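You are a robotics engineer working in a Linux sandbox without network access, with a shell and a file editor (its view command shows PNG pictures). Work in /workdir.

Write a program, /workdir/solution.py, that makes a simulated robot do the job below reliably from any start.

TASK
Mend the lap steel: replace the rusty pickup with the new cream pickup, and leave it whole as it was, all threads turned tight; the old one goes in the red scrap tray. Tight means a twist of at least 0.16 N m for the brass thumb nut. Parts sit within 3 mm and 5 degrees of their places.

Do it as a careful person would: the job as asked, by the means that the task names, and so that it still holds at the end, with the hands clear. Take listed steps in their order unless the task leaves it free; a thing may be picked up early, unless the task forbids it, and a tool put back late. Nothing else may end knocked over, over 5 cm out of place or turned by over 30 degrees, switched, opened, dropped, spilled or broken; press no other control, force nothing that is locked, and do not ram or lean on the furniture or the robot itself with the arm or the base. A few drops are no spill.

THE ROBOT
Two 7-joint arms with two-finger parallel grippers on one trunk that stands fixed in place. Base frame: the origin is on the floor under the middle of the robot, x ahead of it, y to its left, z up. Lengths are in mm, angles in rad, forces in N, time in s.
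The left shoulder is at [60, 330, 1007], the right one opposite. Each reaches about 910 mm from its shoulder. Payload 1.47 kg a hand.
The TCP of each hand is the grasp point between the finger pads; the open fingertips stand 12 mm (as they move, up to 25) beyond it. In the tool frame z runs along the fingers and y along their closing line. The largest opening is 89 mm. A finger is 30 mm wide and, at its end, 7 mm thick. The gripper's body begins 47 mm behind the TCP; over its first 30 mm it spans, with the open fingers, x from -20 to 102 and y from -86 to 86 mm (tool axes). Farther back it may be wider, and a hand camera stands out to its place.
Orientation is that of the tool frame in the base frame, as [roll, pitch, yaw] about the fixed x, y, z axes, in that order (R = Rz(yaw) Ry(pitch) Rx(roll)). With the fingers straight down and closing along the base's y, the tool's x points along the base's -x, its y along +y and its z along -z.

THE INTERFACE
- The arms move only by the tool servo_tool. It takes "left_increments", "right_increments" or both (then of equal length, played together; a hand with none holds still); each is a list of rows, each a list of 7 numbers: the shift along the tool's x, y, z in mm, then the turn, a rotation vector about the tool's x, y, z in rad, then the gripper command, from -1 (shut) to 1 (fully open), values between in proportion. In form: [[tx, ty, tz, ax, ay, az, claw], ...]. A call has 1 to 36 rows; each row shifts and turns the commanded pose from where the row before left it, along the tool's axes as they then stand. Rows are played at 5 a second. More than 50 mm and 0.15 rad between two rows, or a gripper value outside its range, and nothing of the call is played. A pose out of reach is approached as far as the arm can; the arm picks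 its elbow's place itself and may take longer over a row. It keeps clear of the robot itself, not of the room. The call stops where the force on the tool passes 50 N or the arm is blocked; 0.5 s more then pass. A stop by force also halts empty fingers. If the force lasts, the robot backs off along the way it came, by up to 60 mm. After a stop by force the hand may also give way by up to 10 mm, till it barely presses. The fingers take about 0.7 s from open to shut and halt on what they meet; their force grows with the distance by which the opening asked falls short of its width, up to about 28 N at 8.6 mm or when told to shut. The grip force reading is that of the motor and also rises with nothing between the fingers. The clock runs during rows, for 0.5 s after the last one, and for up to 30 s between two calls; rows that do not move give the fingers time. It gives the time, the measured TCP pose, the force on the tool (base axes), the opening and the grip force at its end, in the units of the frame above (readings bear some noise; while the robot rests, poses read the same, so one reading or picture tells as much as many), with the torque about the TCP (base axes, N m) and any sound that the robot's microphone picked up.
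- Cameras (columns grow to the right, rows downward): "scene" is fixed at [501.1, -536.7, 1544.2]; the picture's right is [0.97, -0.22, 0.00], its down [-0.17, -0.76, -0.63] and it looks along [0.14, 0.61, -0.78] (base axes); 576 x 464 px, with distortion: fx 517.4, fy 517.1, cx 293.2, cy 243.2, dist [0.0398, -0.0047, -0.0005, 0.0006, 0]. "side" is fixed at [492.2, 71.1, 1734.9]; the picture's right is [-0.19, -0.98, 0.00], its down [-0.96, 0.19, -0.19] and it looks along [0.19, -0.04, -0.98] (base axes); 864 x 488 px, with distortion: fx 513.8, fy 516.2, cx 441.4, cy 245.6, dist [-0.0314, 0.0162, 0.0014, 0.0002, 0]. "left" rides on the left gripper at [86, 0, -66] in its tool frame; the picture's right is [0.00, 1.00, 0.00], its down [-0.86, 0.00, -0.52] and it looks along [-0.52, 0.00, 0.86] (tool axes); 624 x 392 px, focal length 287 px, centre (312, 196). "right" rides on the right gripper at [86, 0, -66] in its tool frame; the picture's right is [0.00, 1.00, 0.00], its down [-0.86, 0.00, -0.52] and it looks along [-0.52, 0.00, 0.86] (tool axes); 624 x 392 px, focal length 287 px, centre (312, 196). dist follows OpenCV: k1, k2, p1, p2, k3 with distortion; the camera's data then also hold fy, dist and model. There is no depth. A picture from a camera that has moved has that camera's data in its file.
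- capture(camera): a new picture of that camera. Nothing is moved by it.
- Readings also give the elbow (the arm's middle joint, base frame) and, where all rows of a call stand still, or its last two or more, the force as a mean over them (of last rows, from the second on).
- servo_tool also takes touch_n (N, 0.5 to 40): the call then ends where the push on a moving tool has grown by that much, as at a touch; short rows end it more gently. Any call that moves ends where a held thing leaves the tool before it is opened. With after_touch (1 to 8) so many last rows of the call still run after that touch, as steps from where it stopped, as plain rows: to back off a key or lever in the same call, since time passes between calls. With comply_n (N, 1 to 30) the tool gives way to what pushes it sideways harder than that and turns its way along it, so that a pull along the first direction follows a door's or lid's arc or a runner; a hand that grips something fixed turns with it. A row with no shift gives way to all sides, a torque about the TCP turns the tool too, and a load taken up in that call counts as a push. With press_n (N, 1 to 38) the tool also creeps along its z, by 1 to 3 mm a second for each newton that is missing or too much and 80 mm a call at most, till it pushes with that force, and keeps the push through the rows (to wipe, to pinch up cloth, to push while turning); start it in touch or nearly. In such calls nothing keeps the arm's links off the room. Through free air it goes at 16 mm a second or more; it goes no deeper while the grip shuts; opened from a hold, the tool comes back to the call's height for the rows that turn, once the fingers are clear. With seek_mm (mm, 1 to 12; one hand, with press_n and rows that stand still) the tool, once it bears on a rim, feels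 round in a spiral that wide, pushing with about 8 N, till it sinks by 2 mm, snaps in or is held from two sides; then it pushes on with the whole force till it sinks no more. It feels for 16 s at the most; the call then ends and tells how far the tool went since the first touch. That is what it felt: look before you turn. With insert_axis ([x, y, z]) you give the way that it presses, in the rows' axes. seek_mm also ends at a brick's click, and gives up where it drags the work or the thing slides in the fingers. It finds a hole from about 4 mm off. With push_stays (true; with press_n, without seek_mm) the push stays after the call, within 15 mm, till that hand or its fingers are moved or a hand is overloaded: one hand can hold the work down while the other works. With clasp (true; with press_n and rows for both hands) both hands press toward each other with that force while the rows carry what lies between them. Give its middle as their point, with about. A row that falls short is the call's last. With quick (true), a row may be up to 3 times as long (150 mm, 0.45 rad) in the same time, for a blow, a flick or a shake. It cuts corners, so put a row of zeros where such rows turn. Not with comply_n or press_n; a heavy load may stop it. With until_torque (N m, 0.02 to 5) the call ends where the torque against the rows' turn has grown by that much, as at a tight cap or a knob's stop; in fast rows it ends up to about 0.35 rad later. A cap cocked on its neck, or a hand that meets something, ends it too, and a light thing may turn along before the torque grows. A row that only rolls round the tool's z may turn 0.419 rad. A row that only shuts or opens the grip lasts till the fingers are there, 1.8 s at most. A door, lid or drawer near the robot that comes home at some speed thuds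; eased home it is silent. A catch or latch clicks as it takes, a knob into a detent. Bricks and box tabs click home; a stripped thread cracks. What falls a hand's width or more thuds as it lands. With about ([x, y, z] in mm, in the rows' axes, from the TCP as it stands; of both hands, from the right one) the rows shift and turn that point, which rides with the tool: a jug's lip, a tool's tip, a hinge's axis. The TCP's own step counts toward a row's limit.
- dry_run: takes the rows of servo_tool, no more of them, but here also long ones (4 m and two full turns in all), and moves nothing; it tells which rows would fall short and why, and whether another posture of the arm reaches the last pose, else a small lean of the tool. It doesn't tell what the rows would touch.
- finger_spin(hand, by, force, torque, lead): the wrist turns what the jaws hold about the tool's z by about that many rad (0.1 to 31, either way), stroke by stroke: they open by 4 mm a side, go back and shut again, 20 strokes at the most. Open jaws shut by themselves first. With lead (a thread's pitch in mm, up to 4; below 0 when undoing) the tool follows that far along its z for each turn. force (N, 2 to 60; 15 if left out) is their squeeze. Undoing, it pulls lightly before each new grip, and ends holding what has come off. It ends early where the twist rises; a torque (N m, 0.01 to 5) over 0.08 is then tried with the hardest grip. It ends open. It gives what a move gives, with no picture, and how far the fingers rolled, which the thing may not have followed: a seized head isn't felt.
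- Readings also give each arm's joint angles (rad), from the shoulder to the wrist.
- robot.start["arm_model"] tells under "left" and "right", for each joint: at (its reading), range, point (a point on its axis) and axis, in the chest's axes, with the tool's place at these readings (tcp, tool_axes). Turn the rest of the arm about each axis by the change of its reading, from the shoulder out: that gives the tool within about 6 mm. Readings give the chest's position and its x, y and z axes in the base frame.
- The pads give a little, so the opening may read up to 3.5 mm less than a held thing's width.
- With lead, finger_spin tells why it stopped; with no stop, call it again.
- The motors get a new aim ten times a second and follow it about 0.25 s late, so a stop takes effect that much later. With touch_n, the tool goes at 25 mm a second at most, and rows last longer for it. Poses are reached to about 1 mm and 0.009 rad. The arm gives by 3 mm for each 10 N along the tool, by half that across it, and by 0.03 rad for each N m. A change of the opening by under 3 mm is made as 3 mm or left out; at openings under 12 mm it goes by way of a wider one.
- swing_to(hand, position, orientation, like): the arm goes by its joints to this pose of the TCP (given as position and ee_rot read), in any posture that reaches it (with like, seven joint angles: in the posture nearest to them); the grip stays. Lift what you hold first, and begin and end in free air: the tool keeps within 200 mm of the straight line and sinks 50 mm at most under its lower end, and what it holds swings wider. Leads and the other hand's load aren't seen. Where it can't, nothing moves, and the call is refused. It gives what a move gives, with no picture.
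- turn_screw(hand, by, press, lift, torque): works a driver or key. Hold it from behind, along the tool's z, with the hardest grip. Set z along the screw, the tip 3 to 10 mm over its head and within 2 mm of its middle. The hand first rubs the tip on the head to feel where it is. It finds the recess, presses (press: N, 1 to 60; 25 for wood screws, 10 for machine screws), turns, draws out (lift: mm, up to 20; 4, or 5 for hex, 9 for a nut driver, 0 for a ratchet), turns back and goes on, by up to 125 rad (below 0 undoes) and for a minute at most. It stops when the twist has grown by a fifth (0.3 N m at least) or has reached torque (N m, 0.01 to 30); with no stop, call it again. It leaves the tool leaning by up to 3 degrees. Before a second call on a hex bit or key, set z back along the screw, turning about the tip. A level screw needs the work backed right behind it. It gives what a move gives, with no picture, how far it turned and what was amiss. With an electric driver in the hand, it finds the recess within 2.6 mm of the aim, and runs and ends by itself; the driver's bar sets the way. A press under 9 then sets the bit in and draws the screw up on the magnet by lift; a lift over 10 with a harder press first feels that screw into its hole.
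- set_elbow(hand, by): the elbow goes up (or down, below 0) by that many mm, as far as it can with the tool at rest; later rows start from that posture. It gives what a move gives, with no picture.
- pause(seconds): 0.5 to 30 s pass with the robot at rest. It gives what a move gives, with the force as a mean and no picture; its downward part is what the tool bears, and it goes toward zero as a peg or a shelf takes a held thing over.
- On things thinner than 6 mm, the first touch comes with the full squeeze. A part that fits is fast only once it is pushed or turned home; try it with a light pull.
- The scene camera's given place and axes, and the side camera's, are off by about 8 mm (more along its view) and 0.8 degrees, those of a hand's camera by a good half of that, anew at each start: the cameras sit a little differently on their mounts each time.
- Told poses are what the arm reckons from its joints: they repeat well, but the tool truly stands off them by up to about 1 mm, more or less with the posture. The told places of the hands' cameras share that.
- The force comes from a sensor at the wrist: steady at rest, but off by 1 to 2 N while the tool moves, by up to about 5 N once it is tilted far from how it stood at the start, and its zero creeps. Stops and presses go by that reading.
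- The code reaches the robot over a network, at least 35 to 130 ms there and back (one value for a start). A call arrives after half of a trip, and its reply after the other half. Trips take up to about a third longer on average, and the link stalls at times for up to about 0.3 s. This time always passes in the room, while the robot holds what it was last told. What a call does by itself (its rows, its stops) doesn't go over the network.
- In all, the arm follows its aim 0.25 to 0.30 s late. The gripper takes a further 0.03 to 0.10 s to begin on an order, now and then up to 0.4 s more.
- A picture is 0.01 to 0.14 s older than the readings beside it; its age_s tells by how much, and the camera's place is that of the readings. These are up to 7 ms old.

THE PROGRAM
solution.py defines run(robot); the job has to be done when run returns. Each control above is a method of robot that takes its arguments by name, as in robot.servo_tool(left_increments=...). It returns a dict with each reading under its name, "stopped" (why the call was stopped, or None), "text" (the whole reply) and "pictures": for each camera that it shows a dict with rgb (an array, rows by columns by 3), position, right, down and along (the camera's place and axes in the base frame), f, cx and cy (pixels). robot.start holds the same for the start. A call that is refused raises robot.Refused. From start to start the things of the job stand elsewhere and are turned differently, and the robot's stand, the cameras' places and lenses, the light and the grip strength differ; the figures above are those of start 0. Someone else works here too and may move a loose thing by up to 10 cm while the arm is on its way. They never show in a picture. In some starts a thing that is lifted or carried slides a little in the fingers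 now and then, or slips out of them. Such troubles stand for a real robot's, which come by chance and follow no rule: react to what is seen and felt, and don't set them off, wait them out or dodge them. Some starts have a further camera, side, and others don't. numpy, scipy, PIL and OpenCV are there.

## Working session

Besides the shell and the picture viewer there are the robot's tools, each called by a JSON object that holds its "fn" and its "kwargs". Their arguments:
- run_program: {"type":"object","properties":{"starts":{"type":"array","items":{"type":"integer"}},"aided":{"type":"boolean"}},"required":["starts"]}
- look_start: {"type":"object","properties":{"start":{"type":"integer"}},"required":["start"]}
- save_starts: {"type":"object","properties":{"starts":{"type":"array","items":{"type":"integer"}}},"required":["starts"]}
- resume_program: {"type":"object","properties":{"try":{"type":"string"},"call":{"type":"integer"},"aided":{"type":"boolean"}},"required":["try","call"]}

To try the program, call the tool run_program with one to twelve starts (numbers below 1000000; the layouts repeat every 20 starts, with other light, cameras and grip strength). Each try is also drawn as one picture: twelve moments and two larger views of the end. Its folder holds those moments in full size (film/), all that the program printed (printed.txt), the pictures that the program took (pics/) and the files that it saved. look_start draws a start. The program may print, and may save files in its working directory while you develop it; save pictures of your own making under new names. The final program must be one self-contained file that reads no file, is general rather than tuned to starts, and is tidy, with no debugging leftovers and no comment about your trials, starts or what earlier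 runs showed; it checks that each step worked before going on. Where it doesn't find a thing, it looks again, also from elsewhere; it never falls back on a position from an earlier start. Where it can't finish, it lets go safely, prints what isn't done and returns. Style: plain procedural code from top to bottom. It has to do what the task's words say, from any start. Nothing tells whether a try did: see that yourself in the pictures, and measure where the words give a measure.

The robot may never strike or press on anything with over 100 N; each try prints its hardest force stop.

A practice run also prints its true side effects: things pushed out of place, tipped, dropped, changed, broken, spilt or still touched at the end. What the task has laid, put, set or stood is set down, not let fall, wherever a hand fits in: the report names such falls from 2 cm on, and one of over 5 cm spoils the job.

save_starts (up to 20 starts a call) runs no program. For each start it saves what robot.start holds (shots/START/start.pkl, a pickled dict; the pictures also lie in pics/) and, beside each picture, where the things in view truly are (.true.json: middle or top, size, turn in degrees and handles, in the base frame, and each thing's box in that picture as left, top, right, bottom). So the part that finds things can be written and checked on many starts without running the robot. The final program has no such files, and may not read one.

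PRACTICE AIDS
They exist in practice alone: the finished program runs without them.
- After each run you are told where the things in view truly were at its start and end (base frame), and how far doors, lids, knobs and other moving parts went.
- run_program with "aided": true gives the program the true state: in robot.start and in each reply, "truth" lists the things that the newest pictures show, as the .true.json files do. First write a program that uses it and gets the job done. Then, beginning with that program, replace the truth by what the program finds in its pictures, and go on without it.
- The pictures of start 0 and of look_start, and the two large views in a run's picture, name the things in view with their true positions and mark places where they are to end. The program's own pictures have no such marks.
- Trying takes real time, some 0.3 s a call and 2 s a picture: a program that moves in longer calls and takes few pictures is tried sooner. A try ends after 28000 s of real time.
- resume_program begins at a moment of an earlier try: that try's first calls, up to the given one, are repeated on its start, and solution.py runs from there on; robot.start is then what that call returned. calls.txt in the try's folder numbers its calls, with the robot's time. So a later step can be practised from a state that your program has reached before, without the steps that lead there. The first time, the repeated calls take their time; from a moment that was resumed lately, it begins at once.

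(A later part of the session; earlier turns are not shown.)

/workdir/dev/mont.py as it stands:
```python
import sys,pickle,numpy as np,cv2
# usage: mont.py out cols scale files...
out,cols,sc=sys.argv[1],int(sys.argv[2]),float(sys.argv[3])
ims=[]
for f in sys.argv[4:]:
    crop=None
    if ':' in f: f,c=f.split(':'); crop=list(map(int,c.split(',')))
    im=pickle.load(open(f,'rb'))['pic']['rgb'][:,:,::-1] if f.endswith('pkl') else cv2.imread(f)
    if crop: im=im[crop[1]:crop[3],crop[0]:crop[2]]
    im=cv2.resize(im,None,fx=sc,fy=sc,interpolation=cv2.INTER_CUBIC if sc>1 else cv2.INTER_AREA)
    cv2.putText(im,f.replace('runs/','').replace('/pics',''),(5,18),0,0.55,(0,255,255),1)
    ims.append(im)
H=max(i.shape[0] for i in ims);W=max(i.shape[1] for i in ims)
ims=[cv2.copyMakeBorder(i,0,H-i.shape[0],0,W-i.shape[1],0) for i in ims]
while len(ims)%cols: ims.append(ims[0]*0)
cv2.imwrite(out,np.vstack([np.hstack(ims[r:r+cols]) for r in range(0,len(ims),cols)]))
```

{"fn": "run_program", "kwargs": {"starts": [1,2,3,5,6,7], "aided": true}}

```text
start 1: the program ran to its end; ended at 594 s after 170 calls; force stops 0; side effects: none; picture: runs/017_start1/film.png
truly, at the start (base frame, mm): new cream pickup middle [569.0, -168.0, 751.0], turned -10.0 degrees; chrome hand rest middle [735.0, 100.0, 794.0], turned -90.0 degrees; brass thumb nut middle [671.0, 100.0, 803.0], turned -90.0 degrees; rusty pickup middle [735.0, 100.0, 783.0], turned -90.0 degrees; scrap top [595.0, -300.0, 744.0], turned -90.0 degrees; red scrap tray middle [595.0, -300.0, 755.0], turned -90.0 degrees
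truly, at the end (base frame, mm): new cream pickup middle [735.0, 98.0, 783.0], turned 90.0 degrees; chrome hand rest middle [735.0, 98.0, 794.0], turned -90.0 degrees; brass thumb nut middle [670.0, 98.0, 803.0], turned -118.0 degrees; rusty pickup middle [594.0, -300.0, 755.0], turned 0.0 degrees; scrap top [595.0, -300.0, 744.0], turned -90.0 degrees; red scrap tray middle [595.0, -300.0, 755.0], turned -90.0 degrees
 gap -1.9 aside [-0.7  0.5]
  431 SPIN {'by': 3, 'lead': 1, 'torque': 0.24} [ 670.5   98.   837.  -179.7    0.   -72.6] 3.002 op 35.2 None
  431 LOOK 31 left centre_on_nut
       fit guitar [734.8  98.8 781.8  -0.1  -0.1  -0.2] moved 0.6 sup 0.98 merit 381 marks 0.99 col 0.79 
       fit nut [670.6  99.1 789.2   0.    0.2  -0.2] moved 2.2 sup 0.94 merit 78 marks -1.00 col 0.82 | true [670.0, 98.0, 789.0] 96.0 0
  494 SPIN {'by': 31, 'lead': 1, 'torque': 0.24} [ 671.3   98.4  836.1 -179.9    0.4  166.9] 17.802 op 35.6 None
  494 LOOK 32 left centre_on_nut
       fit guitar [734.8  97.9 781.6   0.    0.   -0.1] moved 0.9 sup 0.88 merit 414 marks 0.86 col 0.90 
       fit nut [671.   97.8 786.1  -0.   -0.2  -0.1] moved 0.5 sup 0.93 merit 75 marks -1.00 col 0.86 | true [670.0, 98.0, 787.0] 155.0 0
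  554 SPIN {'by': 31, 'lead': 1, 'torque': 0.24} [670.5  98.3 832.9 179.7   0.8 166.9] 15.708 op 35.6 None
  554 LOOK 33 left centre_on_nut
       fit guitar [734.6  97.8 781.6   0.1   0.1  -0. ] moved 0.3 sup 0.89 merit 413 marks 0.74 col 0.90 
       fit nut [670.8  97.7 783.5   0.   -0.   -0. ] moved 0.2 sup 0.95 merit 80 marks -1.00 col 0.86 | true [670.0, 98.0, 784.0] -25.0 0
  578 SPIN {'by': 31, 'lead': 1, 'torque': 0.24} [ 670.3   97.9  833.3  179.9    0.1 -105.6] 1.484 op 35.6 the twist at the wrist rose to the torque asked for
  578 LOOK 34 left centre_on_nut
       fit guitar [734.7  97.9 781.5   0.    0.1  -0.1] moved 0.2 sup 0.96 merit 378 marks 0.93 col 0.87 
       fit nut [670.7  98.1 783.6   0.3   0.   -0.1] moved 0.2 sup 0.94 merit 77 marks -1.00 col 0.86 | true [670.0, 98.0, 784.0] -118.0 0
  581 set_jaws left [670.2  97.9 833.3] F [ 1.3 -0.4 -0.1] Mz -0.03 op 23.7 27.4 j7 -1.3  
  582 holds_twist left [670.3  98.  833.3] F [ 0.7 -0.4 -0.2] Mz 0.2 op 23.7 28.2 j7 -1.3  
  584 set_jaws left [670.3  98.  833.3] F [ 0.   0.2 -0.1] Mz -0.01 op 38.4 0.0 j7 -1.4  
  589 LOOK 35 left look_at
       fit guitar [734.4  98.5 782.1  -0.2   0.1  -0. ] moved 0.9 sup 0.99 merit 590 marks 0.99 col 0.68 
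       fit nut [670.2  98.4 784.5  -0.1   1.1  -0. ] moved 0.3 sup 0.94 merit 45 marks -1.00 col 0.80 | true [670.0, 98.0, 784.0] -118.0 0
       fit guitar [734.4  98.5 782.2  -0.3   0.1  -0. ] moved 0.1 sup 0.99 merit 588 marks 1.00 col 0.68 
       fit hand rest [734.7  98.5 781.2  -0.4   0.5  -0. ] moved 1.0 sup 0.93 merit 180 marks 0.67 col 0.97 | true [735.0, 98.0, 782.0] -90.0 0
The lap steel is mended.
  589 STEP clear the hands
  594 STEP clear the hands

start 2: the program ran to its end; ended at 649 s after 187 calls; force stops 0; side effects: none; picture: runs/017_start2/film.png
truly, at the start (base frame, mm): new cream pickup middle [591.0, 121.0, 751.0], turned 144.0 degrees; chrome hand rest middle [735.0, 200.0, 794.0], turned -90.0 degrees; brass thumb nut middle [671.0, 200.0, 803.0], turned -90.0 degrees; rusty pickup middle [735.0, 200.0, 783.0], turned -90.0 degrees; scrap top [595.0, -200.0, 744.0], turned -90.0 degrees; red scrap tray middle [595.0, -200.0, 755.0], turned -90.0 degrees; lap steel guitar middle [735.0, -82.0, 768.0], turned -90.0 degrees
truly, at the end (base frame, mm): new cream pickup middle [734.0, 199.0, 783.0], turned 90.0 degrees; chrome hand rest middle [735.0, 199.0, 794.0], turned -90.0 degrees; brass thumb nut middle [670.0, 199.0, 803.0], turned -120.0 degrees; rusty pickup middle [595.0, -199.0, 755.0], turned 0.0 degrees; scrap top [595.0, -200.0, 744.0], turned -90.0 degrees; red scrap tray middle [595.0, -200.0, 755.0], turned -90.0 degrees
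.1  -0.3] moved 0.3 sup 0.83 merit 68 marks -1.00 col 0.76 | true [670.0, 199.0, 784.0] -116.0 0
  582 set_jaws left [670.8 199.3 834. ] F [ 0.3  0.3 -0.4] Mz 0.12 op 23.8 27.4 j7 0.3  
  584 holds_twist left [670.9 199.3 834. ] F [ 0.5 -0.2 -0.2] Mz 0.3 op 23.8 28.1 j7 0.2  
  585 holds_twist left [670.8 199.2 834. ] F [ 0.4 -0.3 -0.2] Mz 0.23 op 24.2 27.1 j7 0.2  
  586 holds_twist left [670.8 199.2 834. ] F [ 1.  -0.6 -0.5] Mz 0.22 op 24.2 28.1 j7 0.2  
  588 holds_twist left [670.8 199.2 834. ] F [ 0.9 -0.5 -0.6] Mz 0.18 op 24.2 28.2 j7 0.2  
  589 holds_twist left [670.8 199.1 834. ] F [ 0.5 -0.9 -0.5] Mz 0.12 op 24.2 27.6 j7 0.2  
  591 holds_twist left [670.8 199.1 834. ] F [ 0.7 -0.4 -0.6] Mz 0.29 op 24.2 28.0 j7 0.2  
  592 holds_twist left [670.8 199.1 833.9] F [ 0.6 -0.6 -0.6] Mz 0.18 op 24.2 28.0 j7 0.2  
  594 holds_twist left [670.8 199.1 833.9] F [ 0.2 -1.  -0.4] Mz 0.01 op 24.2 28.1 j7 0.2  
  595 holds_twist left [670.8 199.1 833.9] F [ 0.1 -0.4 -0.3] Mz 0.23 op 24.2 27.7 j7 0.1  
  596 holds_twist left [670.8 199.2 833.9] F [ 0.1 -0.2 -0.3] Mz 0.23 op 24.2 27.9 j7 0.1  
  598 set_jaws left [670.8 199.1 833.9] F [ 0.2 -0.3 -0.4] Mz -0.01 op 38.6 0.1 j7 0.1  
  635 SPIN {'by': 31, 'lead': 1, 'torque': 0.24} [669.9 199.2 834.4 180.   -0.1  -8.9] 6.283 op 35.5 the twist at the wrist rose to the torque asked for
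  635 LOOK 36 left centre_on_nut
       fit guitar [734.1 199.5 782.1   0.1   0.   -0.5] moved 0.9 sup 0.99 merit 522 marks 1.00 col 0.70 
       fit nut [670.  200.1 784.1  -0.2   0.1  -0.5] moved 0.3 sup 0.82 merit 66 marks -1.00 col 0.78 | true [670.0, 199.0, 784.0] -120.0 0
  638 set_jaws left [670.4 199.4 833.5] F [-0.1 -2.9  0.2] Mz -0.16 op 24.2 28.0 j7 0.1  
  639 holds_twist left [670.5 199.4 833.5] F [-0.3 -3.3  0.1] Mz 0.06 op 24.2 28.0 j7 0.1  
  641 set_jaws left [670.2 199.8 833.4] F [ 0.1 -0.3 -0.4] Mz -0.02 op 38.6 0.0 j7 0.1  
  644 LOOK 37 left look_at
       fit guitar [734.  200.4 781.8  -0.    0.1  -0.2] moved 1.0 sup 0.98 merit 670 marks 0.96 col 0.71 
       fit nut [669.8 200.5 784.1  -0.1   0.7  -0.2] moved 0.3 sup 0.80 merit 39 marks -1.00 col 0.76 | true [670.0, 199.0, 784.0] -120.0 0
       fit guitar [734.  200.4 781.8  -0.1   0.1  -0.2] moved 0.1 sup 0.99 merit 673 marks 0.98 col 0.71 
       fit hand rest [734.2 200.2 781.7  -0.1  -0.2  -0. ] moved 0.3 sup 0.98 merit 201 marks 0.69 col 0.95 | true [735.0, 199.0, 782.0] -90.0 0
The lap steel is mended.
  644 STEP clear the hands
  649 STEP clear the hands

start 3: the program ran to its end; ended at 426 s after 110 calls; force stops 0; side effects: none; picture: runs/017_start3/film.png
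truly, at the start (base frame, mm): new cream pickup middle [558.0, 149.0, 751.0], turned -78.0 degrees; chrome hand rest middle [735.0, 200.0, 794.0], turned -90.0 degrees; brass thumb nut middle [671.0, 200.0, 803.0], turned -90.0 degrees; rusty pickup middle [735.0, 200.0, 783.0], turned -90.0 degrees; scrap top [595.0, -200.0, 744.0], turned -90.0 degrees; red scrap tray middle [595.0, -200.0, 755.0], turned -90.0 degrees
truly, at the end (base frame, mm): new cream pickup middle [558.0, 149.0, 751.0], turned -78.0 degrees; chrome hand rest middle [732.0, 411.0, 752.0], turned -90.0 degrees; brass thumb nut middle [602.0, 363.0, 759.0], turned 61.0 degrees; rusty pickup middle [735.0, 201.0, 783.0], turned -90.0 degrees; scrap top [595.0, -200.0, 744.0], turned -90.0 degrees; red scrap tray middle [595.0, -200.0, 755.0], turned -90.0 degrees
772.8  -0.   -0.8   0.1] moved 0.2 sup 0.93 merit 180 marks 0.74 col 0.98 | true [732.0, 411.0, 772.0] -90.0 0
       fit hand rest [730.8 411.2 772.9  -0.   -0.9   0.1] moved 0.2 sup 0.96 merit 186 marks 0.74 col 0.98 | true [732.0, 411.0, 772.0] -90.0 0
  382 lower left [731.8 410.8 773.1] F [ 0.1  0.4 -0.2] Mz 0.02 op 35.5 27.2 j7 -0.1 stopped in row 13 (left hand): the force on the tool changed 
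  382 LOWER hand rest gap 0.1 aside [0.7 0.1]
  384 set_jaws left [731.  410.3 773. ] F [ 0.1  0.4 -0.4] Mz 0.0 op 50.7 0.2 j7 -0.1  
  386 LOOK 22 left release
       fit hand rest [731.4 410.9 740.2   0.1  -0.4   0.1] moved 0.3 sup 0.98 merit 218 marks 0.80 col 0.98 | true [732.0, 411.0, 740.0] -90.0 0
  386 STEP put the old pickup in the tray
  391 LOOK 23 left approach
       fit guitar [734.8 200.2 782.2  -0.1  -0.1  -0.3] moved 0.1 sup 0.98 merit 709 marks 0.99 col 0.75 
  397 set_jaws left [734.3 200.7 808.2] F [ 0.5  0.2 -0.5] Mz 0.0 op 23.9 27.9 j7 0.2  
Could not yet put the old pickup in the tray: the old pickup slipped from the fingers.
  401 set_jaws left [734.4 200.7 822.2] F [ 0.   0.4 -0.5] Mz 0.0 op 51.1 0.0 j7 0.2  
  406 LOOK 24 left look_at
  409 LOOK 25 left look_at
       NO  old pickup [769.  305.1 740.   -0.   -0.  175.2] moved 20.1 sup 0.16 merit -32 marks 0.02 col -1.00 | true [735.0, 201.0, 772.0] -90.0 0
       NO  old pickup [ 746.   306.6  762.5 -180.     0.   177.8] moved 4.7 sup 0.36 merit 3 marks -1.00 col -1.00 | true [735.0, 201.0, 772.0] -90.0 0
       NO  old pickup [765.1 295.4 752.   90.    0.  176.5] moved 14.5 sup 0.26 merit -9 marks -1.00 col -1.00 | true [735.0, 201.0, 772.0] -90.0 0
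  416 LOOK 26 scene lookouts
  420 LOOK 27 left look_at
       NO  old pickup [708.9 306.5 743.8  -0.   -0.    1.9] moved 13.9 sup 0.29 merit -9 marks 0.00 col -1.00 | true [735.0, 201.0, 772.0] -90.0 0
       fit old pickup [726.  306.1 768.2 180.   -0.    0.1] moved 7.4 sup 0.78 merit 63 marks -1.00 col 0.89 | true [735.0, 201.0, 772.0] -90.0 0
       NO  old pickup [721.6 316.7 759.5  90.   -0.    1.2] moved 7.8 sup 0.59 merit 38 marks -1.00 col -1.00 | true [735.0, 201.0, 772.0] -90.0 0
Could not yet put the old pickup in the tray: the old pickup cannot be brought where it belongs.
Could not yet put the old pickup in the tray: the old pickup cannot be brought where it belongs.
Not done: put the old pickup in the tray; fit the new pickup; put the hand rest back; screw the nut tight.
  420 STEP clear the hands
  426 STEP clear the hands

start 5: the program ran to its end; ended at 422 s after 127 calls; force stops 0; side effects: none; picture: runs/017_start5/film.png
truly, at the start (base frame, mm): new cream pickup middle [574.0, 178.0, 751.0], turned 2.0 degrees; chrome hand rest middle [735.0, 250.0, 794.0], turned -90.0 degrees; brass thumb nut middle [671.0, 250.0, 803.0], turned -90.0 degrees; rusty pickup middle [735.0, 250.0, 783.0], turned -90.0 degrees; scrap top [595.0, -150.0, 744.0], turned -90.0 degrees; red scrap tray middle [595.0, -150.0, 755.0], turned -90.0 degrees; lap steel guitar middle [735.0, -31.0, 768.0], turned -90.0 degrees
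truly, at the end (base frame, mm): new cream pickup middle [737.0, 251.0, 785.0], turned 90.0 degrees; chrome hand rest middle [732.0, 462.0, 752.0], turned -90.0 degrees; brass thumb nut middle [608.0, 405.0, 759.0], turned 107.0 degrees; rusty pickup middle [596.0, -151.0, 755.0], turned -180.0 degrees; scrap top [595.0, -150.0, 744.0], turned -90.0 degrees; red scrap tray middle [595.0, -150.0, 755.0], turned -90.0 degrees
3   0.2  -0.4  -0.2] moved 0.6 sup 0.88 merit 138 marks 0.95 col 0.94 | true [736.0, 250.0, 772.0] 90.0 0
  380 set_jaws left [735.8 249.6 807.7] F [0.  0.4 0.3] Mz 0.01 op 23.9 28.1 j7 0.1  
  384 LOOK 24 left hover_over
       fit new pickup [734.9 249.  804.3  -0.5   0.2  -0.2] moved 0.6 sup 0.99 merit 138 marks 0.97 col 0.89 | true [735.0, 249.0, 804.0] 90.0 1
       fit new pickup [734.9 248.9 804.3  -0.6   0.2  -0.1] moved 0.6 sup 0.99 merit 138 marks 0.97 col 0.89 | true [735.0, 249.0, 804.0] 90.0 1
       fit guitar [736.5 250.2 782.   -0.1   0.   -0.3] moved 1.1 sup 0.98 merit 732 marks 1.00 col 0.75 
  388 lower left [736.8 250.  816. ] F [ 0.2  0.  -0.8] Mz 0.01 op 23.9 28.2 j7 0.1 stopped in row 6 (left hand): the force on the tool changed  
  388 LOWER new pickup gap 7.7 aside [-0.1 -0.1]
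  405 feel_in left [736.8 250.5 807.8] F [-0.3 -9.   7.2] Mz -0.27 op 23.9 27.5 j7 0.1  
  408 set_jaws left [736.8 250.5 807.9] F [-0.1 -0.2  0. ] Mz 0.01 op 39.3 0.1 j7 0.1  
Could not yet fit the new pickup: the left arm did not get there (it fell short).
  411 set_jaws left [735.4 260.2 840.6] F [-0.4 -0.2  0.1] Mz 0.01 op 52.1 0.0 j7 0.1  
  413 LOOK 25 left approach
       NO  new pickup [735.8 250.8 772.1  -0.9  -0.4   0.1] moved 1.4 sup 0.56 merit 56 marks 0.47 col -1.00 | true [737.0, 251.0, 772.0] 90.0 11
       NO  new pickup [742.8 250.6 780.   -0.   -0.   -0.2] moved 3.7 sup 0.52 merit 51 marks 0.23 col -1.00 | true [737.0, 251.0, 772.0] 90.0 11
       fit new pickup [739.9 250.6 803.3 180.   -0.   -0.1] moved 2.0 sup 0.73 merit 72 marks -1.00 col 0.82 | true [737.0, 251.0, 772.0] 90.0 11
       fit new pickup [741.8 239.4 798.7  90.    0.  179.9] moved 4.8 sup 0.72 merit 71 marks -1.00 col 0.80 | true [737.0, 251.0, 772.0] 90.0 11
       fit new pickup [492.6 221.1 741.9  -0.   -0.   89.9] moved 19.2 sup 0.81 merit 18 marks -1.00 col 0.74 | true [737.0, 251.0, 772.0] 90.0 11
       fit new pickup [ 493.2  220.9  764.5 -180.    -0.    89.4] moved 18.9 sup 0.81 merit 18 marks -1.00 col 0.76 | true [737.0, 251.0, 772.0] 90.0 11
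       NO  new pickup [482.9 266.2 754.3  90.   -0.   89.7] moved 18.4 sup 0.33 merit 0 marks 0.00 col -1.00 | true [737.0, 251.0, 772.0] 90.0 11
Could not yet fit the new pickup: the new pickup has been moved.
  416 set_jaws left [736.3 250.2 848.3] F [-0.3 -0.3  0.4] Mz 0.01 op 52.1 0.0 j7 0.1  
Not done: fit the new pickup; put the hand rest back; screw the nut tight.
  417 STEP clear the hands
  422 STEP clear the hands

start 6: the program ran to its end; ended at 461 s after 147 calls; force stops 0; side effects: none; picture: runs/017_start6/film.png
truly, at the start (base frame, mm): new cream pickup middle [558.0, -8.0, 751.0], turned 100.0 degrees; chrome hand rest middle [735.0, 200.0, 794.0], turned -90.0 degrees; brass thumb nut middle [671.0, 200.0, 803.0], turned -90.0 degrees; rusty pickup middle [735.0, 200.0, 783.0], turned -90.0 degrees; scrap top [595.0, -200.0, 744.0], turned -90.0 degrees; red scrap tray middle [595.0, -200.0, 755.0], turned -90.0 degrees; lap steel guitar middle [735.0, -82.0, 768.0], turned -90.0 degrees
truly, at the end (base frame, mm): new cream pickup middle [558.0, -8.0, 751.0], turned 100.0 degrees; chrome hand rest middle [726.0, 411.0, 752.0], turned -89.0 degrees; brass thumb nut middle [604.0, 354.0, 759.0], turned -77.0 degrees; rusty pickup middle [639.0, 145.0, 776.0], turned -75.0 degrees; scrap top [595.0, -200.0, 744.0], turned -90.0 degrees; red scrap tray middle [595.0, -200.0, 755.0], turned -90.0 degrees
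p 0.34 merit 1 marks -1.00 col -1.00 | true [639.0, 145.0, 739.0] -75.0 60
       NO  old pickup [768.  295.  752.4  90.   -0.  176.1] moved 14.4 sup 0.25 merit -11 marks -1.00 col -1.00 | true [639.0, 145.0, 739.0] -75.0 60
  413 LOOK 38 left look_at
  417 LOOK 39 left look_at
       NO  old pickup [750.6 319.  752.5  90.   -0.  176.8] moved 27.4 sup 0.28 merit -7 marks -1.00 col -1.00 | true [639.0, 145.0, 739.0] -75.0 60
       NO  old pickup [778.8 302.9 739.4  -0.   -0.  173.6] moved 29.8 sup 0.20 merit -26 marks 0.13 col -1.00 | true [639.0, 145.0, 739.0] -75.0 60
       NO  old pickup [ 745.9  305.6  762.6 -180.     0.   177.2] moved 4.0 sup 0.31 merit -2 marks -1.00 col -1.00 | true [639.0, 145.0, 739.0] -75.0 60
  421 LOOK 40 left look_at
  425 LOOK 41 left look_at
       NO  old pickup [636.3 162.2 739.4   0.   -0.   56.2] moved 4.7 sup 0.24 merit -19 marks 0.21 col -1.00 | true [639.0, 145.0, 739.0] -75.0 60
       NO  old pickup [638.9 164.4 763.2 180.   -0.   55.7] moved 3.2 sup 0.25 merit -12 marks -1.00 col -1.00 | true [639.0, 145.0, 739.0] -75.0 60
       NO  old pickup [627.8 169.4 752.   90.   -0.   56.1] moved 3.4 sup 0.26 merit -9 marks -1.00 col -1.00 | true [639.0, 145.0, 739.0] -75.0 60
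  434 LOOK 42 right look_at
  442 LOOK 43 left look_at
       NO  old pickup [693.6 329.5 752.5  90.    0.    5.8] moved 6.1 sup 0.21 merit -28 marks 0.13 col -1.00 | true [639.0, 145.0, 739.0] -75.0 60
       NO  old pickup [692.6 320.8 740.5  -0.   -0.   28.9] moved 4.6 sup 0.15 merit -41 marks 0.10 col -1.00 | true [639.0, 145.0, 739.0] -75.0 60
       NO  old pickup [ 692.7  319.8  762.8 -180.    -0.    25.3] moved 4.1 sup 0.16 merit -27 marks -1.00 col -1.00 | true [639.0, 145.0, 739.0] -75.0 60
  452 LOOK 44 right look_at
  455 LOOK 45 right look_at
       NO  old pickup [ 736.5 -457.2  751.8   90.    -0.     0.2] moved 6.5 sup 0.26 merit -9 marks -1.00 col -1.00 | true [639.0, 145.0, 739.0] -75.0 60
       NO  old pickup [ 708.7 -466.6  740.8   -0.    -0.    -2.7] moved 22.4 sup 0.18 merit -28 marks 0.00 col -1.00 | true [639.0, 145.0, 739.0] -75.0 60
       NO  old pickup [ 736.1 -465.6  763.5 -180.    -0.     0.1] moved 5.1 sup 0.30 merit -4 marks -1.00 col -1.00 | true [639.0, 145.0, 739.0] -75.0 60
Could not yet put the old pickup in the tray: the old pickup is nowhere to be seen.
Not done: put the old pickup in the tray; fit the new pickup; put the hand rest back; screw the nut tight.
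  455 STEP clear the hands
  455 STEP clear the hands

start 7: the program ran to its end; ended at 628 s after 185 calls; force stops 0; side effects: none; picture: runs/017_start7/film.png
truly, at the start (base frame, mm): new cream pickup middle [550.0, -34.0, 751.0], turned 178.0 degrees; chrome hand rest middle [735.0, 200.0, 794.0], turned -90.0 degrees; brass thumb nut middle [671.0, 200.0, 803.0], turned -90.0 degrees; rusty pickup middle [735.0, 200.0, 783.0], turned -90.0 degrees; scrap top [595.0, -200.0, 744.0], turned -90.0 degrees; red scrap tray middle [595.0, -200.0, 755.0], turned -90.0 degrees; lap steel guitar middle [735.0, -82.0, 768.0], turned -90.0 degrees
truly, at the end (base frame, mm): new cream pickup middle [735.0, 199.0, 783.0], turned -90.0 degrees; chrome hand rest middle [736.0, 199.0, 794.0], turned -90.0 degrees; brass thumb nut middle [671.0, 199.0, 803.0], turned -113.0 degrees; rusty pickup middle [595.0, -199.0, 755.0], turned 0.0 degrees; scrap top [595.0, -200.0, 744.0], turned -90.0 degrees; red scrap tray middle [595.0, -200.0, 755.0], turned -90.0 degrees
    0.3  -64.3] 3.002 op 35.7 None
  461 LOOK 34 left centre_on_nut
       fit guitar [734.7 199.2 781.7   0.1  -0.2  -0.5] moved 0.7 sup 0.99 merit 365 marks 1.00 col 0.76 
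       fit nut [670.5 199.6 789.1  -0.2   0.4  -0.5] moved 1.1 sup 0.89 merit 80 marks -1.00 col 0.82 | true [671.0, 199.0, 789.0] 97.0 0
  524 SPIN {'by': 31, 'lead': 1, 'torque': 0.24} [ 670.8  199.8  836.7 -179.6   -0.6  175.5] 17.802 op 35.7 None
  524 LOOK 35 left centre_on_nut
       fit guitar [735.2 199.  781.5   0.2  -0.2  -0.2] moved 0.7 sup 0.91 merit 456 marks 0.93 col 0.90 
       fit nut [671.4 198.9 786.   -0.1  -0.2  -0.2] moved 1.0 sup 0.96 merit 85 marks -1.00 col 0.87 | true [671.0, 199.0, 787.0] 157.0 0
  586 SPIN {'by': 31, 'lead': 1, 'torque': 0.24} [ 671.   199.7  834.6 -179.9    0.3  175.5] 15.708 op 35.7 None
  586 LOOK 36 left centre_on_nut
       fit guitar [735.3 199.  781.3   0.2  -0.2  -0.2] moved 0.2 sup 0.92 merit 462 marks 0.97 col 0.90 
       fit nut [671.4 199.  783.4   0.   -0.3  -0.2] moved 1.6 sup 0.97 merit 89 marks -1.00 col 0.86 | true [671.0, 200.0, 784.0] -22.0 0
  610 SPIN {'by': 31, 'lead': 1, 'torque': 0.24} [ 670.7  200.   833.2  179.9    0.1 -101.7] 1.484 op 35.7 the twist at the wrist rose to the torque asked for
  610 LOOK 37 left centre_on_nut
       fit guitar [735.  199.4 781.7  -0.1  -0.   -0.2] moved 0.6 sup 0.94 merit 365 marks 1.00 col 0.85 
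       fit nut [671.  199.7 783.5   0.2  -0.   -0.2] moved 0.8 sup 0.95 merit 86 marks -1.00 col 0.86 | true [671.0, 199.0, 784.0] -113.0 0
  613 set_jaws left [671.2 199.5 833.2] F [-2.6  0.2  1.9] Mz 0.06 op 23.7 28.4 j7 -1.4  
  615 holds_twist left [671.1 199.5 833.1] F [ 1.6 -1.8  0.3] Mz 0.21 op 23.7 28.3 j7 -1.4  
  616 holds_twist left [671.1 199.6 833.1] F [-1.  -0.7  0.7] Mz 0.27 op 23.7 27.9 j7 -1.4  
  618 set_jaws left [671.1 199.6 833.1] F [ 0.1 -1.1  0. ] Mz 0.02 op 38.4 0.1 j7 -1.4  
  623 LOOK 38 left look_at
       fit guitar [735.  199.3 781.9  -0.2   0.   -0.1] moved 0.2 sup 1.00 merit 615 marks 0.99 col 0.74 
       fit nut [671.  199.3 783.7  -0.2   0.1  -0.1] moved 0.3 sup 0.88 merit 46 marks -1.00 col 0.76 | true [671.0, 199.0, 784.0] -113.0 0
       fit guitar [735.  199.3 781.9  -0.3   0.   -0.1] moved 0.1 sup 0.99 merit 614 marks 0.99 col 0.74 
       fit hand rest [735.2 199.4 781.1  -0.2   0.3  -0.1] moved 0.8 sup 0.99 merit 207 marks 0.85 col 0.97 | true [736.0, 199.0, 782.0] -90.0 0
The lap steel is mended.
  623 STEP clear the hands
  628 STEP clear the hands
```

```bash
cd /workdir && for s in 1 2 3 5 6 7; do echo "=== $s"; grep -E "Could|LOWER|feel_in|MOUNT|While" runs/017_start$s/printed.txt | cut -c1-170; done; echo; sed -n '/STEP take the nut/,/STEP put the old/p' runs/017_start3/printed.txt | cut -c1-190
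```

```text
=== 1
   33 MOUNT [-3.  -1.8 -0.1] [-10.5  -3.9  -0.6] tray [ 594.4 -298.9  740.     0.    -0.    90.2] cost 10
   53 MOUNT [ 2.   3.5 -4.6] [-1.4  1.2  1.5] guitar [735.3  99.6 782.   -0.    0.   -0.2] cost 12
  255 LOWER nut gap -0.3 aside [ 0.1 -0.1]
  279 LOWER hand rest gap 0.1 aside [ 1.3 -0.6]
  304 LOWER old pickup gap -0.7 aside [ 0.5 -0.1]
  336 LOWER old pickup gap -1.3 aside [ 0.1 -0.3]
  368 LOWER new pickup gap 0.2 aside [ 0.4 -0.1]
  393 LOWER hand rest gap -0.3 aside [0.5 0.4]
  415 LOWER nut gap -1.9 aside [-0.7  0.5]
=== 2
   34 MOUNT [-2.5 -1.9 -2.6] [-7.4 -2.1 -0.2] tray [ 594.7 -200.7  740.    -0.    -0.    89.7] cost 8
   52 MOUNT [ 1.3 -2.9 -0.5] [ 4.3  2.9 -1.8] guitar [734.9 200.6 782.1   0.   -0.   -0.5] cost 13
  256 LOWER nut gap 0.4 aside [ 0.3 -0.3]
  280 LOWER hand rest gap 0.1 aside [0.6 0.1]
  306 LOWER old pickup gap -0.5 aside [ 0.  -0.4]
  339 LOWER old pickup gap -1.8 aside [0.4 0.6]
  369 LOWER new pickup gap -0.3 aside [-0.1 -0.4]
  392 LOWER hand rest gap -0.3 aside [ 0.5 -0.2]
  414 LOWER nut gap 0.1 aside [-0.1 -0.2]
=== 3
   34 MOUNT [ 0.1 -3.5 -6.3] [-9.6 -2.9 -1.3] tray [ 595.3 -200.1  740.     0.    -0.    90.4] cost 11
   54 MOUNT [ 0.8  0.9 -3.1] [12.   9.4 -0.4] guitar [734.7 199.6 782.   -0.    0.   -0.2] cost 15
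  318 LOWER nut gap 1.0 aside [ 0.1 -0.2]
Could not yet take the hand rest off: the hand rest slipped from the fingers.
  382 LOWER hand rest gap 0.1 aside [0.7 0.1]
Could not yet put the old pickup in the tray: the old pickup slipped from the fingers.
Could not yet put the old pickup in the tray: the old pickup cannot be brought where it belongs.
Could not yet put the old pickup in the tray: the old pickup cannot be brought where it belongs.
=== 5
   34 MOUNT [-3.4  2.8  5.6] [-3.9 -2.2 -0.4] tray [ 595.1 -149.8  740.    -0.     0.    89.9] cost 5
   52 MOUNT [ 1.5 -2.3  3.4] [ 5.9  4.1 -2.3] guitar [735.6 249.9 782.   -0.    0.   -0.1] cost 15
  270 LOWER nut gap 0.1 aside [-0.6  0.2]
  295 LOWER hand rest gap 0.2 aside [ 1.  -0.1]
  322 LOWER old pickup gap -0.9 aside [ 0.5 -1. ]
  350 LOWER new pickup gap 7.6 aside [-0.3  0.2]
  367 feel_in left [735.3 249.8 807.8] F [4.1 6.2 6.2] Mz -0.23 op 23.9 27.6 j7 0.1  
Could not yet fit the new pickup: the left arm did not get there (it fell short).
  388 LOWER new pickup gap 7.7 aside [-0.1 -0.1]
  405 feel_in left [736.8 250.5 807.8] F [-0.3 -9.   7.2] Mz -0.27 op 23.9 27.5 j7 0.1  
Could not yet fit the new pickup: the left arm did not get there (it fell short).
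Could not yet fit the new pickup: the new pickup has been moved.
=== 6
   35 MOUNT [ 3.2  2.3 -8.2] [-13.8  -2.1  -1.9] tray [ 595.9 -200.   740.     0.    -0.    90.1] cost 10
   56 MOUNT [2.  0.5 1.7] [ 7.   0.4 -4.8] guitar [734.7 199.8 782.   -0.   -0.   -0.4] cost 17
  262 LOWER nut gap -1.7 aside [0.8 0. ]
  288 LOWER hand rest gap 0.5 aside [1.1 0.5]
Could not yet put the old pickup in the tray: the old pickup slipped from the fingers.
Could not yet put the old pickup in the tray: the old pickup is nowhere to be seen.
Could not yet put the old pickup in the tray: the old pickup is nowhere to be seen.
=== 7
   35 MOUNT [ 2.1  0.9 -0.1] [-2.6 -2.8 -1. ] tray [ 594.3 -200.   740.    -0.     0.    89.8] cost 3
   54 MOUNT [0.9 1.8 4. ] [11.7  3.2 -1.4] guitar [735.2 199.5 782.1  -0.    0.   -0.3] cost 15
  258 LOWER nut gap -0.2 aside [0.7 0.6]
  284 LOWER hand rest gap 0.2 aside [ 1.2 -0.2]
  311 LOWER old pickup gap -0.7 aside [-0.4  0.7]
  343 LOWER old pickup gap -1.3 aside [0.2 0.2]
  374 LOWER new pickup gap -0.3 aside [ 0.6 -0.2]
  402 LOWER hand rest gap 0.1 aside [ 0.5 -0.5]
Could not yet put the hand rest back: the hand rest does not sit right.
  421 LOWER hand rest gap 0.0 aside [0.3 0.5]
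  444 LOWER nut gap -0.9 aside [-0.5  0.2]

   54 STEP take the nut off
   57 LOOK 9 left approach
       fit guitar [734.6 199.4 782.1  -0.   -0.1  -0.3] moved 0.3 sup 0.98 merit 503 marks 0.95 col 0.70 
  126 SPIN {'by': -31, 'lead': -1} [ 670.5  200.   835.6 -179.8   -0.6  167.8] -15.708 op 35.5 None
  126 LOOK 10 left centre_on_nut
       fit guitar [735.2 199.5 781.8   0.2  -0.1  -0.2] moved 0.7 sup 0.90 merit 451 marks 0.86 col 0.88 
       fit nut [671.4 199.6 786.    0.1  -0.2  -0.2] moved 0.4 sup 0.95 merit 82 marks -1.00 col 0.87 | true [671.0, 200.0, 786.0] 89.0 0
  201 SPIN {'by': -31, 'lead': -1} [ 671.   200.3  837.7 -179.2    0.   167.3] -15.708 op 35.5 None
  201 LOOK 11 left centre_on_nut
       fit guitar [734.9 199.5 781.7   0.2  -0.1  -0.2] moved 0.3 sup 0.91 merit 496 marks 0.90 col 0.88 
       fit nut [671.1 199.6 788.5   0.1  -0.1  -0.2] moved 0.4 sup 0.95 merit 81 marks -1.00 col 0.87 | true [671.0, 200.0, 789.0] -92.0 0
  285 SPIN {'by': -31, 'lead': -1} [ 671.2  200.5  839.5 -179.4    0.5   67.6] -13.98 op 35.5 None
  285 LOOK 12 left centre_on_nut
       fit guitar [734.2 200.1 782.8  -0.   -0.1  -0.3] moved 1.4 sup 0.96 merit 389 marks 0.99 col 0.81 
       fit nut [669.9 200.5 790.2  -0.    0.1  -0.3] moved 1.0 sup 0.92 merit 78 marks -1.00 col 0.77 | true [671.0, 201.0, 790.0] -53.0 0
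  305 SPIN {'by': -31, 'lead': -1} [ 671.   200.9  844.8 -179.9   -0.1  167.3] -4.887 op 23.6 it has come off its thread and is still held
  313 LOOK 13 left hover_over
       fit nut [601.8 363.1 771.   -0.    0.8   3.7] moved 1.0 sup 0.96 merit 51 marks -1.00 col 0.77 | true [602.0, 363.0, 770.0] 61.0 0
       fit nut [600.1 363.  769.   -0.1   0.5   3.7] moved 3.2 sup 0.98 merit 51 marks -1.00 col 0.79 | true [602.0, 363.0, 770.0] 61.0 0
  318 lower left [601.2 362.4 791.4] F [ 0.3 -0.1 -0.3] Mz 0.0 op 23.6 27.8 j7 -0.0 stopped in row 10 (left hand): the force on the tool changed 
  318 LOWER nut gap 1.0 aside [ 0.1 -0.2]
  320 set_jaws left [601.2 362.4 791.4] F [ 0.2 -0.2 -0.4] Mz 0.01 op 38.8 0.1 j7 -0.0  
  322 LOOK 14 left release
       fit nut [602.  362.9 740.7   0.1   0.1   4. ] moved 0.4 sup 0.90 merit 53 marks -1.00 col 0.76 | true [602.0, 363.0, 740.0] 61.0 0
  322 STEP take the hand rest off
  327 LOOK 15 left approach
       fit guitar [734.6 200.2 782.2  -0.1  -0.   -0.3] moved 0.7 sup 0.98 merit 689 marks 0.99 col 0.72 
  332 set_jaws left [734.4 199.8 815.6] F [ 0.7  0.3 -0.5] Mz 0.0 op 35.5 27.7 j7 0.2  
  335 go_over left [733.7 199.6 839. ] F [ 0.3  0.6 -0.6] Mz 0.0 op 0.0 21.7 j7 0.2 stopped in row 1 (left hand): the held thing left the tool; the commanded pose is now the measured one 
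Could not yet take the hand rest off: the hand rest slipped from the fingers.
  337 set_jaws left [733.7 199.6 838.9] F [ 0.3  0.7 -0.5] Mz 0.0 op 52.1 0.1 j7 0.2  
  341 LOOK 16 left look_at
  347 LOOK 17 left look_at
       NO  hand rest [921.2 -16.7 743.2  -0.    0.  138.3] moved 7.2 sup 0.27 merit -18 marks 0.00 col -1.00 | true [735.0, 200.0, 782.0] -90.0 0
       NO  hand rest [ 928.4  -32.6  766.6 -180.     0.   138.3] moved 12.0 sup 0.27 merit -16 marks -1.00 col -1.00 | true [735.0, 200.0, 782.0] -90.0 0
       NO  hand rest [900.   82.3 757.9  90.    0.   76.2] moved 16.3 sup 0.31 merit -8 marks -1.00 col -1.00 | true [735.0, 200.0, 782.0] -90.0 0
       NO  hand rest [746.4  -8.6 800.1  90.   -0.   76.8] moved 12.5 sup 0.31 merit -4 marks -1.00 col -1.00 | true [735.0, 200.0, 782.0] -90.0 0
       NO  hand rest [976.3 178.8 782.7  -0.   -0.  167.6] moved 32.2 sup 0.24 merit -30 marks 0.00 col -1.00 | true [735.0, 200.0, 782.0] -90.0 0
       NO  hand rest [947.6 184.8 809.7 180.    0.  170. ] moved 17.2 sup 0.17 merit -61 marks -1.00 col -1.00 | true [735.0, 200.0, 782.0] -90.0 0
  355 LOOK 18 scene lookouts
  360 LOOK 19 left look_at
       fit hand rest [734.5 200.3 781.9  -0.    0.   -0. ] moved 6.6 sup 0.93 merit 181 marks 0.53 col 0.97 | true [735.0, 200.0, 782.0] -90.0 0
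       NO  hand rest [ 738.4  201.9  807.8 -180.    -0.     0.4] moved 10.5 sup 0.40 merit 20 marks -1.00 col -1.00 | true [735.0, 200.0, 782.0] -90.0 0
       NO  hand rest [506.1 279.9 739.3   0.   -0.   89.3] moved 14.4 sup 0.19 merit -27 marks 0.20 col -1.00 | true [735.0, 200.0, 782.0] -90.0 0
       NO  hand rest [520.7 316.2 764.4 180.   -0.   89.6] moved 34.6 sup 0.23 merit -16 marks -1.00 col -1.00 | true [735.0, 200.0, 782.0] -90.0 0
       NO  hand rest [716.2 207.8 800.3  90.   -0.    2. ] moved 12.1 sup 0.19 merit -47 marks -1.00 col -1.00 | true [735.0, 200.0, 782.0] -90.0 0
       NO  hand rest [515.5 309.4 757.5  90.   -0.   89.5] moved 26.1 sup 0.24 merit -15 marks 0.33 col -1.00 | true [735.0, 200.0, 782.0] -90.0 0
  364 LOOK 20 left approach
       fit hand rest [734.2 200.5 781.9  -0.   -0.   -0.1] moved 0.3 sup 0.97 merit 217 marks 0.67 col 0.97 | true [735.0, 200.0, 782.0] -90.0 0
  370 set_jaws left [734.5 200.2 815.2] F [-0.2  0.2  1.9] Mz 0.02 op 35.9 27.6 j7 0.2  
  376 LOOK 21 left hover_over
       fit hand rest [730.7 411.2 772.8  -0.   -0.8   0.1] moved 0.2 sup 0.93 merit 180 marks 0.74 col 0.98 | true [732.0, 411.0, 772.0] -90.0 0
       fit hand rest [730.8 411.2 772.9  -0.   -0.9   0.1] moved 0.2 sup 0.96 merit 186 marks 0.74 col 0.98 | true [732.0, 411.0, 772.0] -90.0 0
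  382 lower left [731.8 410.8 773.1] F [ 0.1  0.4 -0.2] Mz 0.02 op 35.5 27.2 j7 -0.1 stopped in row 13 (left hand): the force on the tool changed 
  382 LOWER hand rest gap 0.1 aside [0.7 0.1]
  384 set_jaws left [731.  410.3 773. ] F [ 0.1  0.4 -0.4] Mz 0.0 op 50.7 0.2 j7 -0.1  
  386 LOOK 22 left release
       fit hand rest [731.4 410.9 740.2   0.1  -0.4   0.1] moved 0.3 sup 0.98 merit 218 marks 0.80 col 0.98 | true [732.0, 411.0, 740.0] -90.0 0
  386 STEP put the old pickup in the tray
```

```bash
cd /workdir && sed -n '/STEP put the old/,$p' runs/017_start6/printed.txt | head -24 | cut -c1-190; echo; sed -n '/STEP fit the new/,$p' runs/017_start5/printed.txt | head -30 | cut -c1-190; echo;  sed -n '/STEP put the hand rest back/,/STEP screw/p' runs/017_start7/printed.txt | cut -c1-190; python3 dev/mont.py v/m1.png 3 0.85 runs/017_start6/p018.pkl runs/017_start6/p019.pkl runs/017_start6/p041.pkl runs/017_start5/p022.pkl runs/017_start5/p024.pkl runs/017_start5/p025.pkl
```

```text
  291 STEP put the old pickup in the tray
  298 LOOK 17 left approach
       fit guitar [734.3 200.  782.1  -0.2   0.   -0.3] moved 0.3 sup 0.96 merit 699 marks 0.98 col 0.75 
  303 set_jaws left [734.5 200.4 809.2] F [-0.3 -0.2  0.4] Mz 0.0 op 24.1 27.8 j7 0.2  
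  307 go_over left [607.8  99.4 842.3] F [0.3 0.1 0.2] Mz 0.0 op 0.0 17.2 j7 0.4 stopped in row 6 (left hand): the held thing left the tool; the commanded pose is now the measured one 
Could not yet put the old pickup in the tray: the old pickup slipped from the fingers.
  309 set_jaws left [607.9  99.5 842.3] F [0.  0.  0.1] Mz 0.0 op 51.8 0.1 j7 0.4  
  314 LOOK 18 left look_at
  318 LOOK 19 left look_at
       NO  old pickup [740.9 319.1 752.7  90.   -0.  177.7] moved 28.3 sup 0.30 merit -4 marks -1.00 col -1.00 | true [639.0, 145.0, 739.0] -75.0 60
       NO  old pickup [667.7 299.9 739.8  -0.   -0.   13.5] moved 4.0 sup 0.13 merit -33 marks 0.06 col -1.00 | true [639.0, 145.0, 739.0] -75.0 60
       NO  old pickup [667.9 299.7 762.6 180.   -0.   13.7] moved 4.0 sup 0.18 merit -17 marks -1.00 col -1.00 | true [639.0, 145.0, 739.0] -75.0 60
  324 LOOK 20 scene lookouts
  329 LOOK 21 left look_at
       NO  old pickup [691.2 326.5 752.8  90.    0.   14.6] moved 3.2 sup 0.12 merit -52 marks 0.16 col -1.00 | true [639.0, 145.0, 739.0] -75.0 60
       NO  old pickup [686.9 318.2 738.4  -0.    0.    6.6] moved 6.2 sup 0.18 merit -38 marks 0.04 col -1.00 | true [639.0, 145.0, 739.0] -75.0 60
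       NO  old pickup [ 687.1  317.   761.9 -180.     0.     7.2] moved 5.4 sup 0.20 merit -22 marks -1.00 col -1.00 | true [639.0, 145.0, 739.0] -75.0 60
  329 LOOK 22 side lookouts
  334 LOOK 23 left look_at
       NO  old pickup [776.4 304.1 740.1   0.   -0.  174. ] moved 24.4 sup 0.18 merit -31 marks 0.07 col -1.00 | true [639.0, 145.0, 739.0] -75.0 60
       NO  old pickup [ 745.2  306.5  762.7 -180.     0.   177.7] moved 7.6 sup 0.34 merit 1 marks -1.00 col -1.00 | true [639.0, 145.0, 739.0] -75.0 60
       NO  old pickup [764.2 295.4 752.1  90.    0.  176.5] moved 13.6 sup 0.26 merit -9 marks -1.00 col -1.00 | true [639.0, 145.0, 739.0] -75.0 60
  338 LOOK 24 left look_at
  342 LOOK 25 left look_at

  325 STEP fit the new pickup
  330 LOOK 20 left approach
       NO  new pickup [548.4 171.8 740.   -0.    0.   91.9] moved 5.7 sup 0.19 merit -35 marks 0.00 col -1.00 | true [574.0, 178.0, 740.0] 2.0 0
       fit new pickup [563.5 178.1 750.   90.    0.   94. ] moved 2.3 sup 0.70 merit 50 marks -1.00 col 0.94 | true [574.0, 178.0, 740.0] 2.0 0
       fit new pickup [574.6 178.5 739.5   0.   -0.   92.3] moved 1.7 sup 1.00 merit 147 marks 1.00 col 0.97 | true [574.0, 178.0, 740.0] 2.0 0
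       fit new pickup [ 574.6  178.4  762.  -180.     0.    92.4] moved 1.6 sup 1.00 merit 92 marks -1.00 col 0.93 | true [574.0, 178.0, 740.0] 2.0 0
       NO  new pickup [558.1 160.1 794.   90.    0.   92.1] moved 14.1 sup 0.40 merit 11 marks -1.00 col -1.00 | true [574.0, 178.0, 740.0] 2.0 0
       NO  new pickup [568.9 161.9 779.7  -0.    0.   83.3] moved 15.4 sup 0.19 merit -36 marks 0.17 col -1.00 | true [574.0, 178.0, 740.0] 2.0 0
       NO  new pickup [571.4 133.8 803.4 180.    0.   92.5] moved 14.3 sup 0.28 merit -12 marks -1.00 col -1.00 | true [574.0, 178.0, 740.0] 2.0 0
  335 LOOK 21 left approach
       fit new pickup [574.4 178.8 739.4   0.   -0.   92.2] moved 0.4 sup 1.00 merit 171 marks 1.00 col 0.97 | true [574.0, 178.0, 740.0] 2.0 0
  340 set_jaws left [574.3 178.6 775.7] F [-0.1  0.   0.1] Mz 0.02 op 23.9 27.8 j7 -1.1  
  345 LOOK 22 left hover_over
       fit new pickup [735.4 249.4 804.4  -0.2  -0.4  -0.4] moved 0.3 sup 0.99 merit 138 marks 0.97 col 0.90 | true [735.0, 250.0, 804.0] 90.0 0
       fit new pickup [735.5 249.4 804.5  -0.2  -0.5  -0.4] moved 0.4 sup 0.99 merit 138 marks 0.97 col 0.90 | true [735.0, 250.0, 804.0] 90.0 0
       fit guitar [735.5 249.8 782.1  -0.    0.   -0.1] moved 0.5 sup 0.94 merit 672 marks 0.99 col 0.75 
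  350 lower left [735.4 250.2 816. ] F [ 0.   0.3 -1. ] Mz 0.01 op 23.9 27.7 j7 0.1 stopped in row 6 (left hand): the force on the tool changed  
  350 LOWER new pickup gap 7.6 aside [-0.3  0.2]
  367 feel_in left [735.3 249.8 807.8] F [4.1 6.2 6.2] Mz -0.23 op 23.9 27.6 j7 0.1  
  370 set_jaws left [735.3 249.8 807.9] F [ 0.   0.  -0.2] Mz 0.01 op 39.3 0.1 j7 0.1  
Could not yet fit the new pickup: the left arm did not get there (it fell short).
  373 set_jaws left [731.5 243.6 839.9] F [-0.1  0.1  0. ] Mz 0.01 op 52.1 0.1 j7 0.1  
  376 LOOK 23 left approach
       fit new pickup [735.7 249.6 771.3   0.2  -0.4  -0.2] moved 0.6 sup 0.88 merit 138 marks 0.95 col 0.94 | true [736.0, 250.0, 772.0] 90.0 0
  380 set_jaws left [735.8 249.6 807.7] F [0.  0.4 0.3] Mz 0.01 op 23.9 28.1 j7 0.1  
  384 LOOK 24 left hover_over
       fit new pickup [734.9 249.  804.3  -0.5   0.2  -0.2] moved 0.6 sup 0.99 merit 138 marks 0.97 col 0.89 | true [735.0, 249.0, 804.0] 90.0 1
       fit new pickup [734.9 248.9 804.3  -0.6   0.2  -0.1] moved 0.6 sup 0.99 merit 138 marks 0.97 col 0.89 | true [735.0, 249.0, 804.0] 90.0 1
       fit guitar [736.5 250.2 782.   -0.1   0.   -0.3] moved 1.1 sup 0.98 merit 732 marks 1.00 col 0.75 
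  388 lower left [736.8 250.  816. ] F [ 0.2  0.  -0.8] Mz 0.01 op 23.9 28.2 j7 0.1 stopped in row 6 (left hand): the force on the tool changed  

  378 STEP put the hand rest back
  384 LOOK 26 left approach
       fit hand rest [725.8 416.6 740.3  -0.2  -0.2   0.1] moved 0.3 sup 0.97 merit 225 marks 0.80 col 0.97 | true [726.0, 417.0, 740.0] -90.0 0
  390 set_jaws left [726.2 417.3 773.6] F [-0.2 -1.   0.6] Mz 0.02 op 35.7 28.1 j7 -0.2  
  396 LOOK 27 left hover_over
       fit hand rest [735.1 198.7 812.8   0.3  -0.3  -0.2] moved 0.7 sup 0.94 merit 193 marks 0.65 col 0.96 | true [736.0, 199.0, 813.0] -90.0 0
       fit hand rest [735.  198.7 812.6   0.3  -0.1  -0.2] moved 0.9 sup 0.95 merit 194 marks 0.60 col 0.97 | true [736.0, 199.0, 813.0] -90.0 0
       fit guitar [734.6 199.2 782.   -0.    0.1  -0.2] moved 0.2 sup 0.99 merit 707 marks 0.99 col 0.77 
  402 lower left [735.3 198.8 815.7] F [-0.4 -0.6  1.5] Mz 0.03 op 35.7 28.0 j7 0.1 stopped in row 12 (left hand): the force on the tool changed 
  402 LOWER hand rest gap 0.1 aside [ 0.5 -0.5]
  403 set_jaws left [734.3 199.3 815.6] F [ 0.1 -0.7  0.6] Mz 0.01 op 50.7 0.0 j7 0.1  
  405 LOOK 28 left release
       fit guitar [734.7 199.2 782.1  -0.1   0.1  -0.2] moved 0.2 sup 0.98 merit 706 marks 0.98 col 0.76 
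       fit hand rest [735.4 198.7 785.3  -0.1   2.4  -0.2] moved 3.3 sup 0.92 merit 211 marks 1.00 col 0.93 | true [735.0, 199.0, 782.0] -90.0 0
Could not yet put the hand rest back: the hand rest does not sit right.
  407 LOOK 29 left approach
       fit hand rest [735.4 198.9 785.2  -0.1   2.3  -0.2] moved 0.3 sup 0.90 merit 203 marks 0.67 col 0.94 | true [735.0, 199.0, 782.0] -90.0 0
  412 set_jaws left [737.  198.9 817.7] F [ 0.4 -0.7  0.3] Mz 0.01 op 35.7 27.4 j7 0.1  
  415 LOOK 30 left hover_over
       fit hand rest [734.  199.6 813.9   0.1  -0.1  -0.1] moved 0.7 sup 0.75 merit 135 marks 0.55 col 0.93 | true [734.0, 200.0, 809.0] -90.0 2
       fit hand rest [733.9 199.7 811.3   0.1  -2.2  -0.1] moved 3.0 sup 0.93 merit 192 marks 0.50 col 0.96 | true [734.0, 200.0, 809.0] -90.0 2
       fit guitar [734.7 199.3 782.1  -0.1   0.1  -0.2] moved 0.1 sup 0.99 merit 702 marks 0.99 col 0.77 
  421 lower left [737.2 199.7 818. ] F [-0.8 -0.7  0.8] Mz 0.03 op 35.7 27.7 j7 0.1 stopped in row 11 (left hand): the force on the tool changed 
  421 LOWER hand rest gap 0.0 aside [0.3 0.5]
  423 set_jaws left [737.2 199.7 817.9] F [ 0.2 -0.7  0.3] Mz 0.01 op 50.7 0.0 j7 0.1  
  424 LOOK 31 left release
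       fit guitar [734.7 199.1 782.1  -0.1   0.   -0.2] moved 0.2 sup 0.98 merit 708 marks 0.99 col 0.76 
       fit hand rest [734.9 199.3 782.   -0.1  -0.4  -0.1] moved 0.2 sup 0.95 merit 217 marks 0.53 col 0.96 | true [735.0, 200.0, 782.0] -90.0 0
  424 STEP screw the nut tight
```

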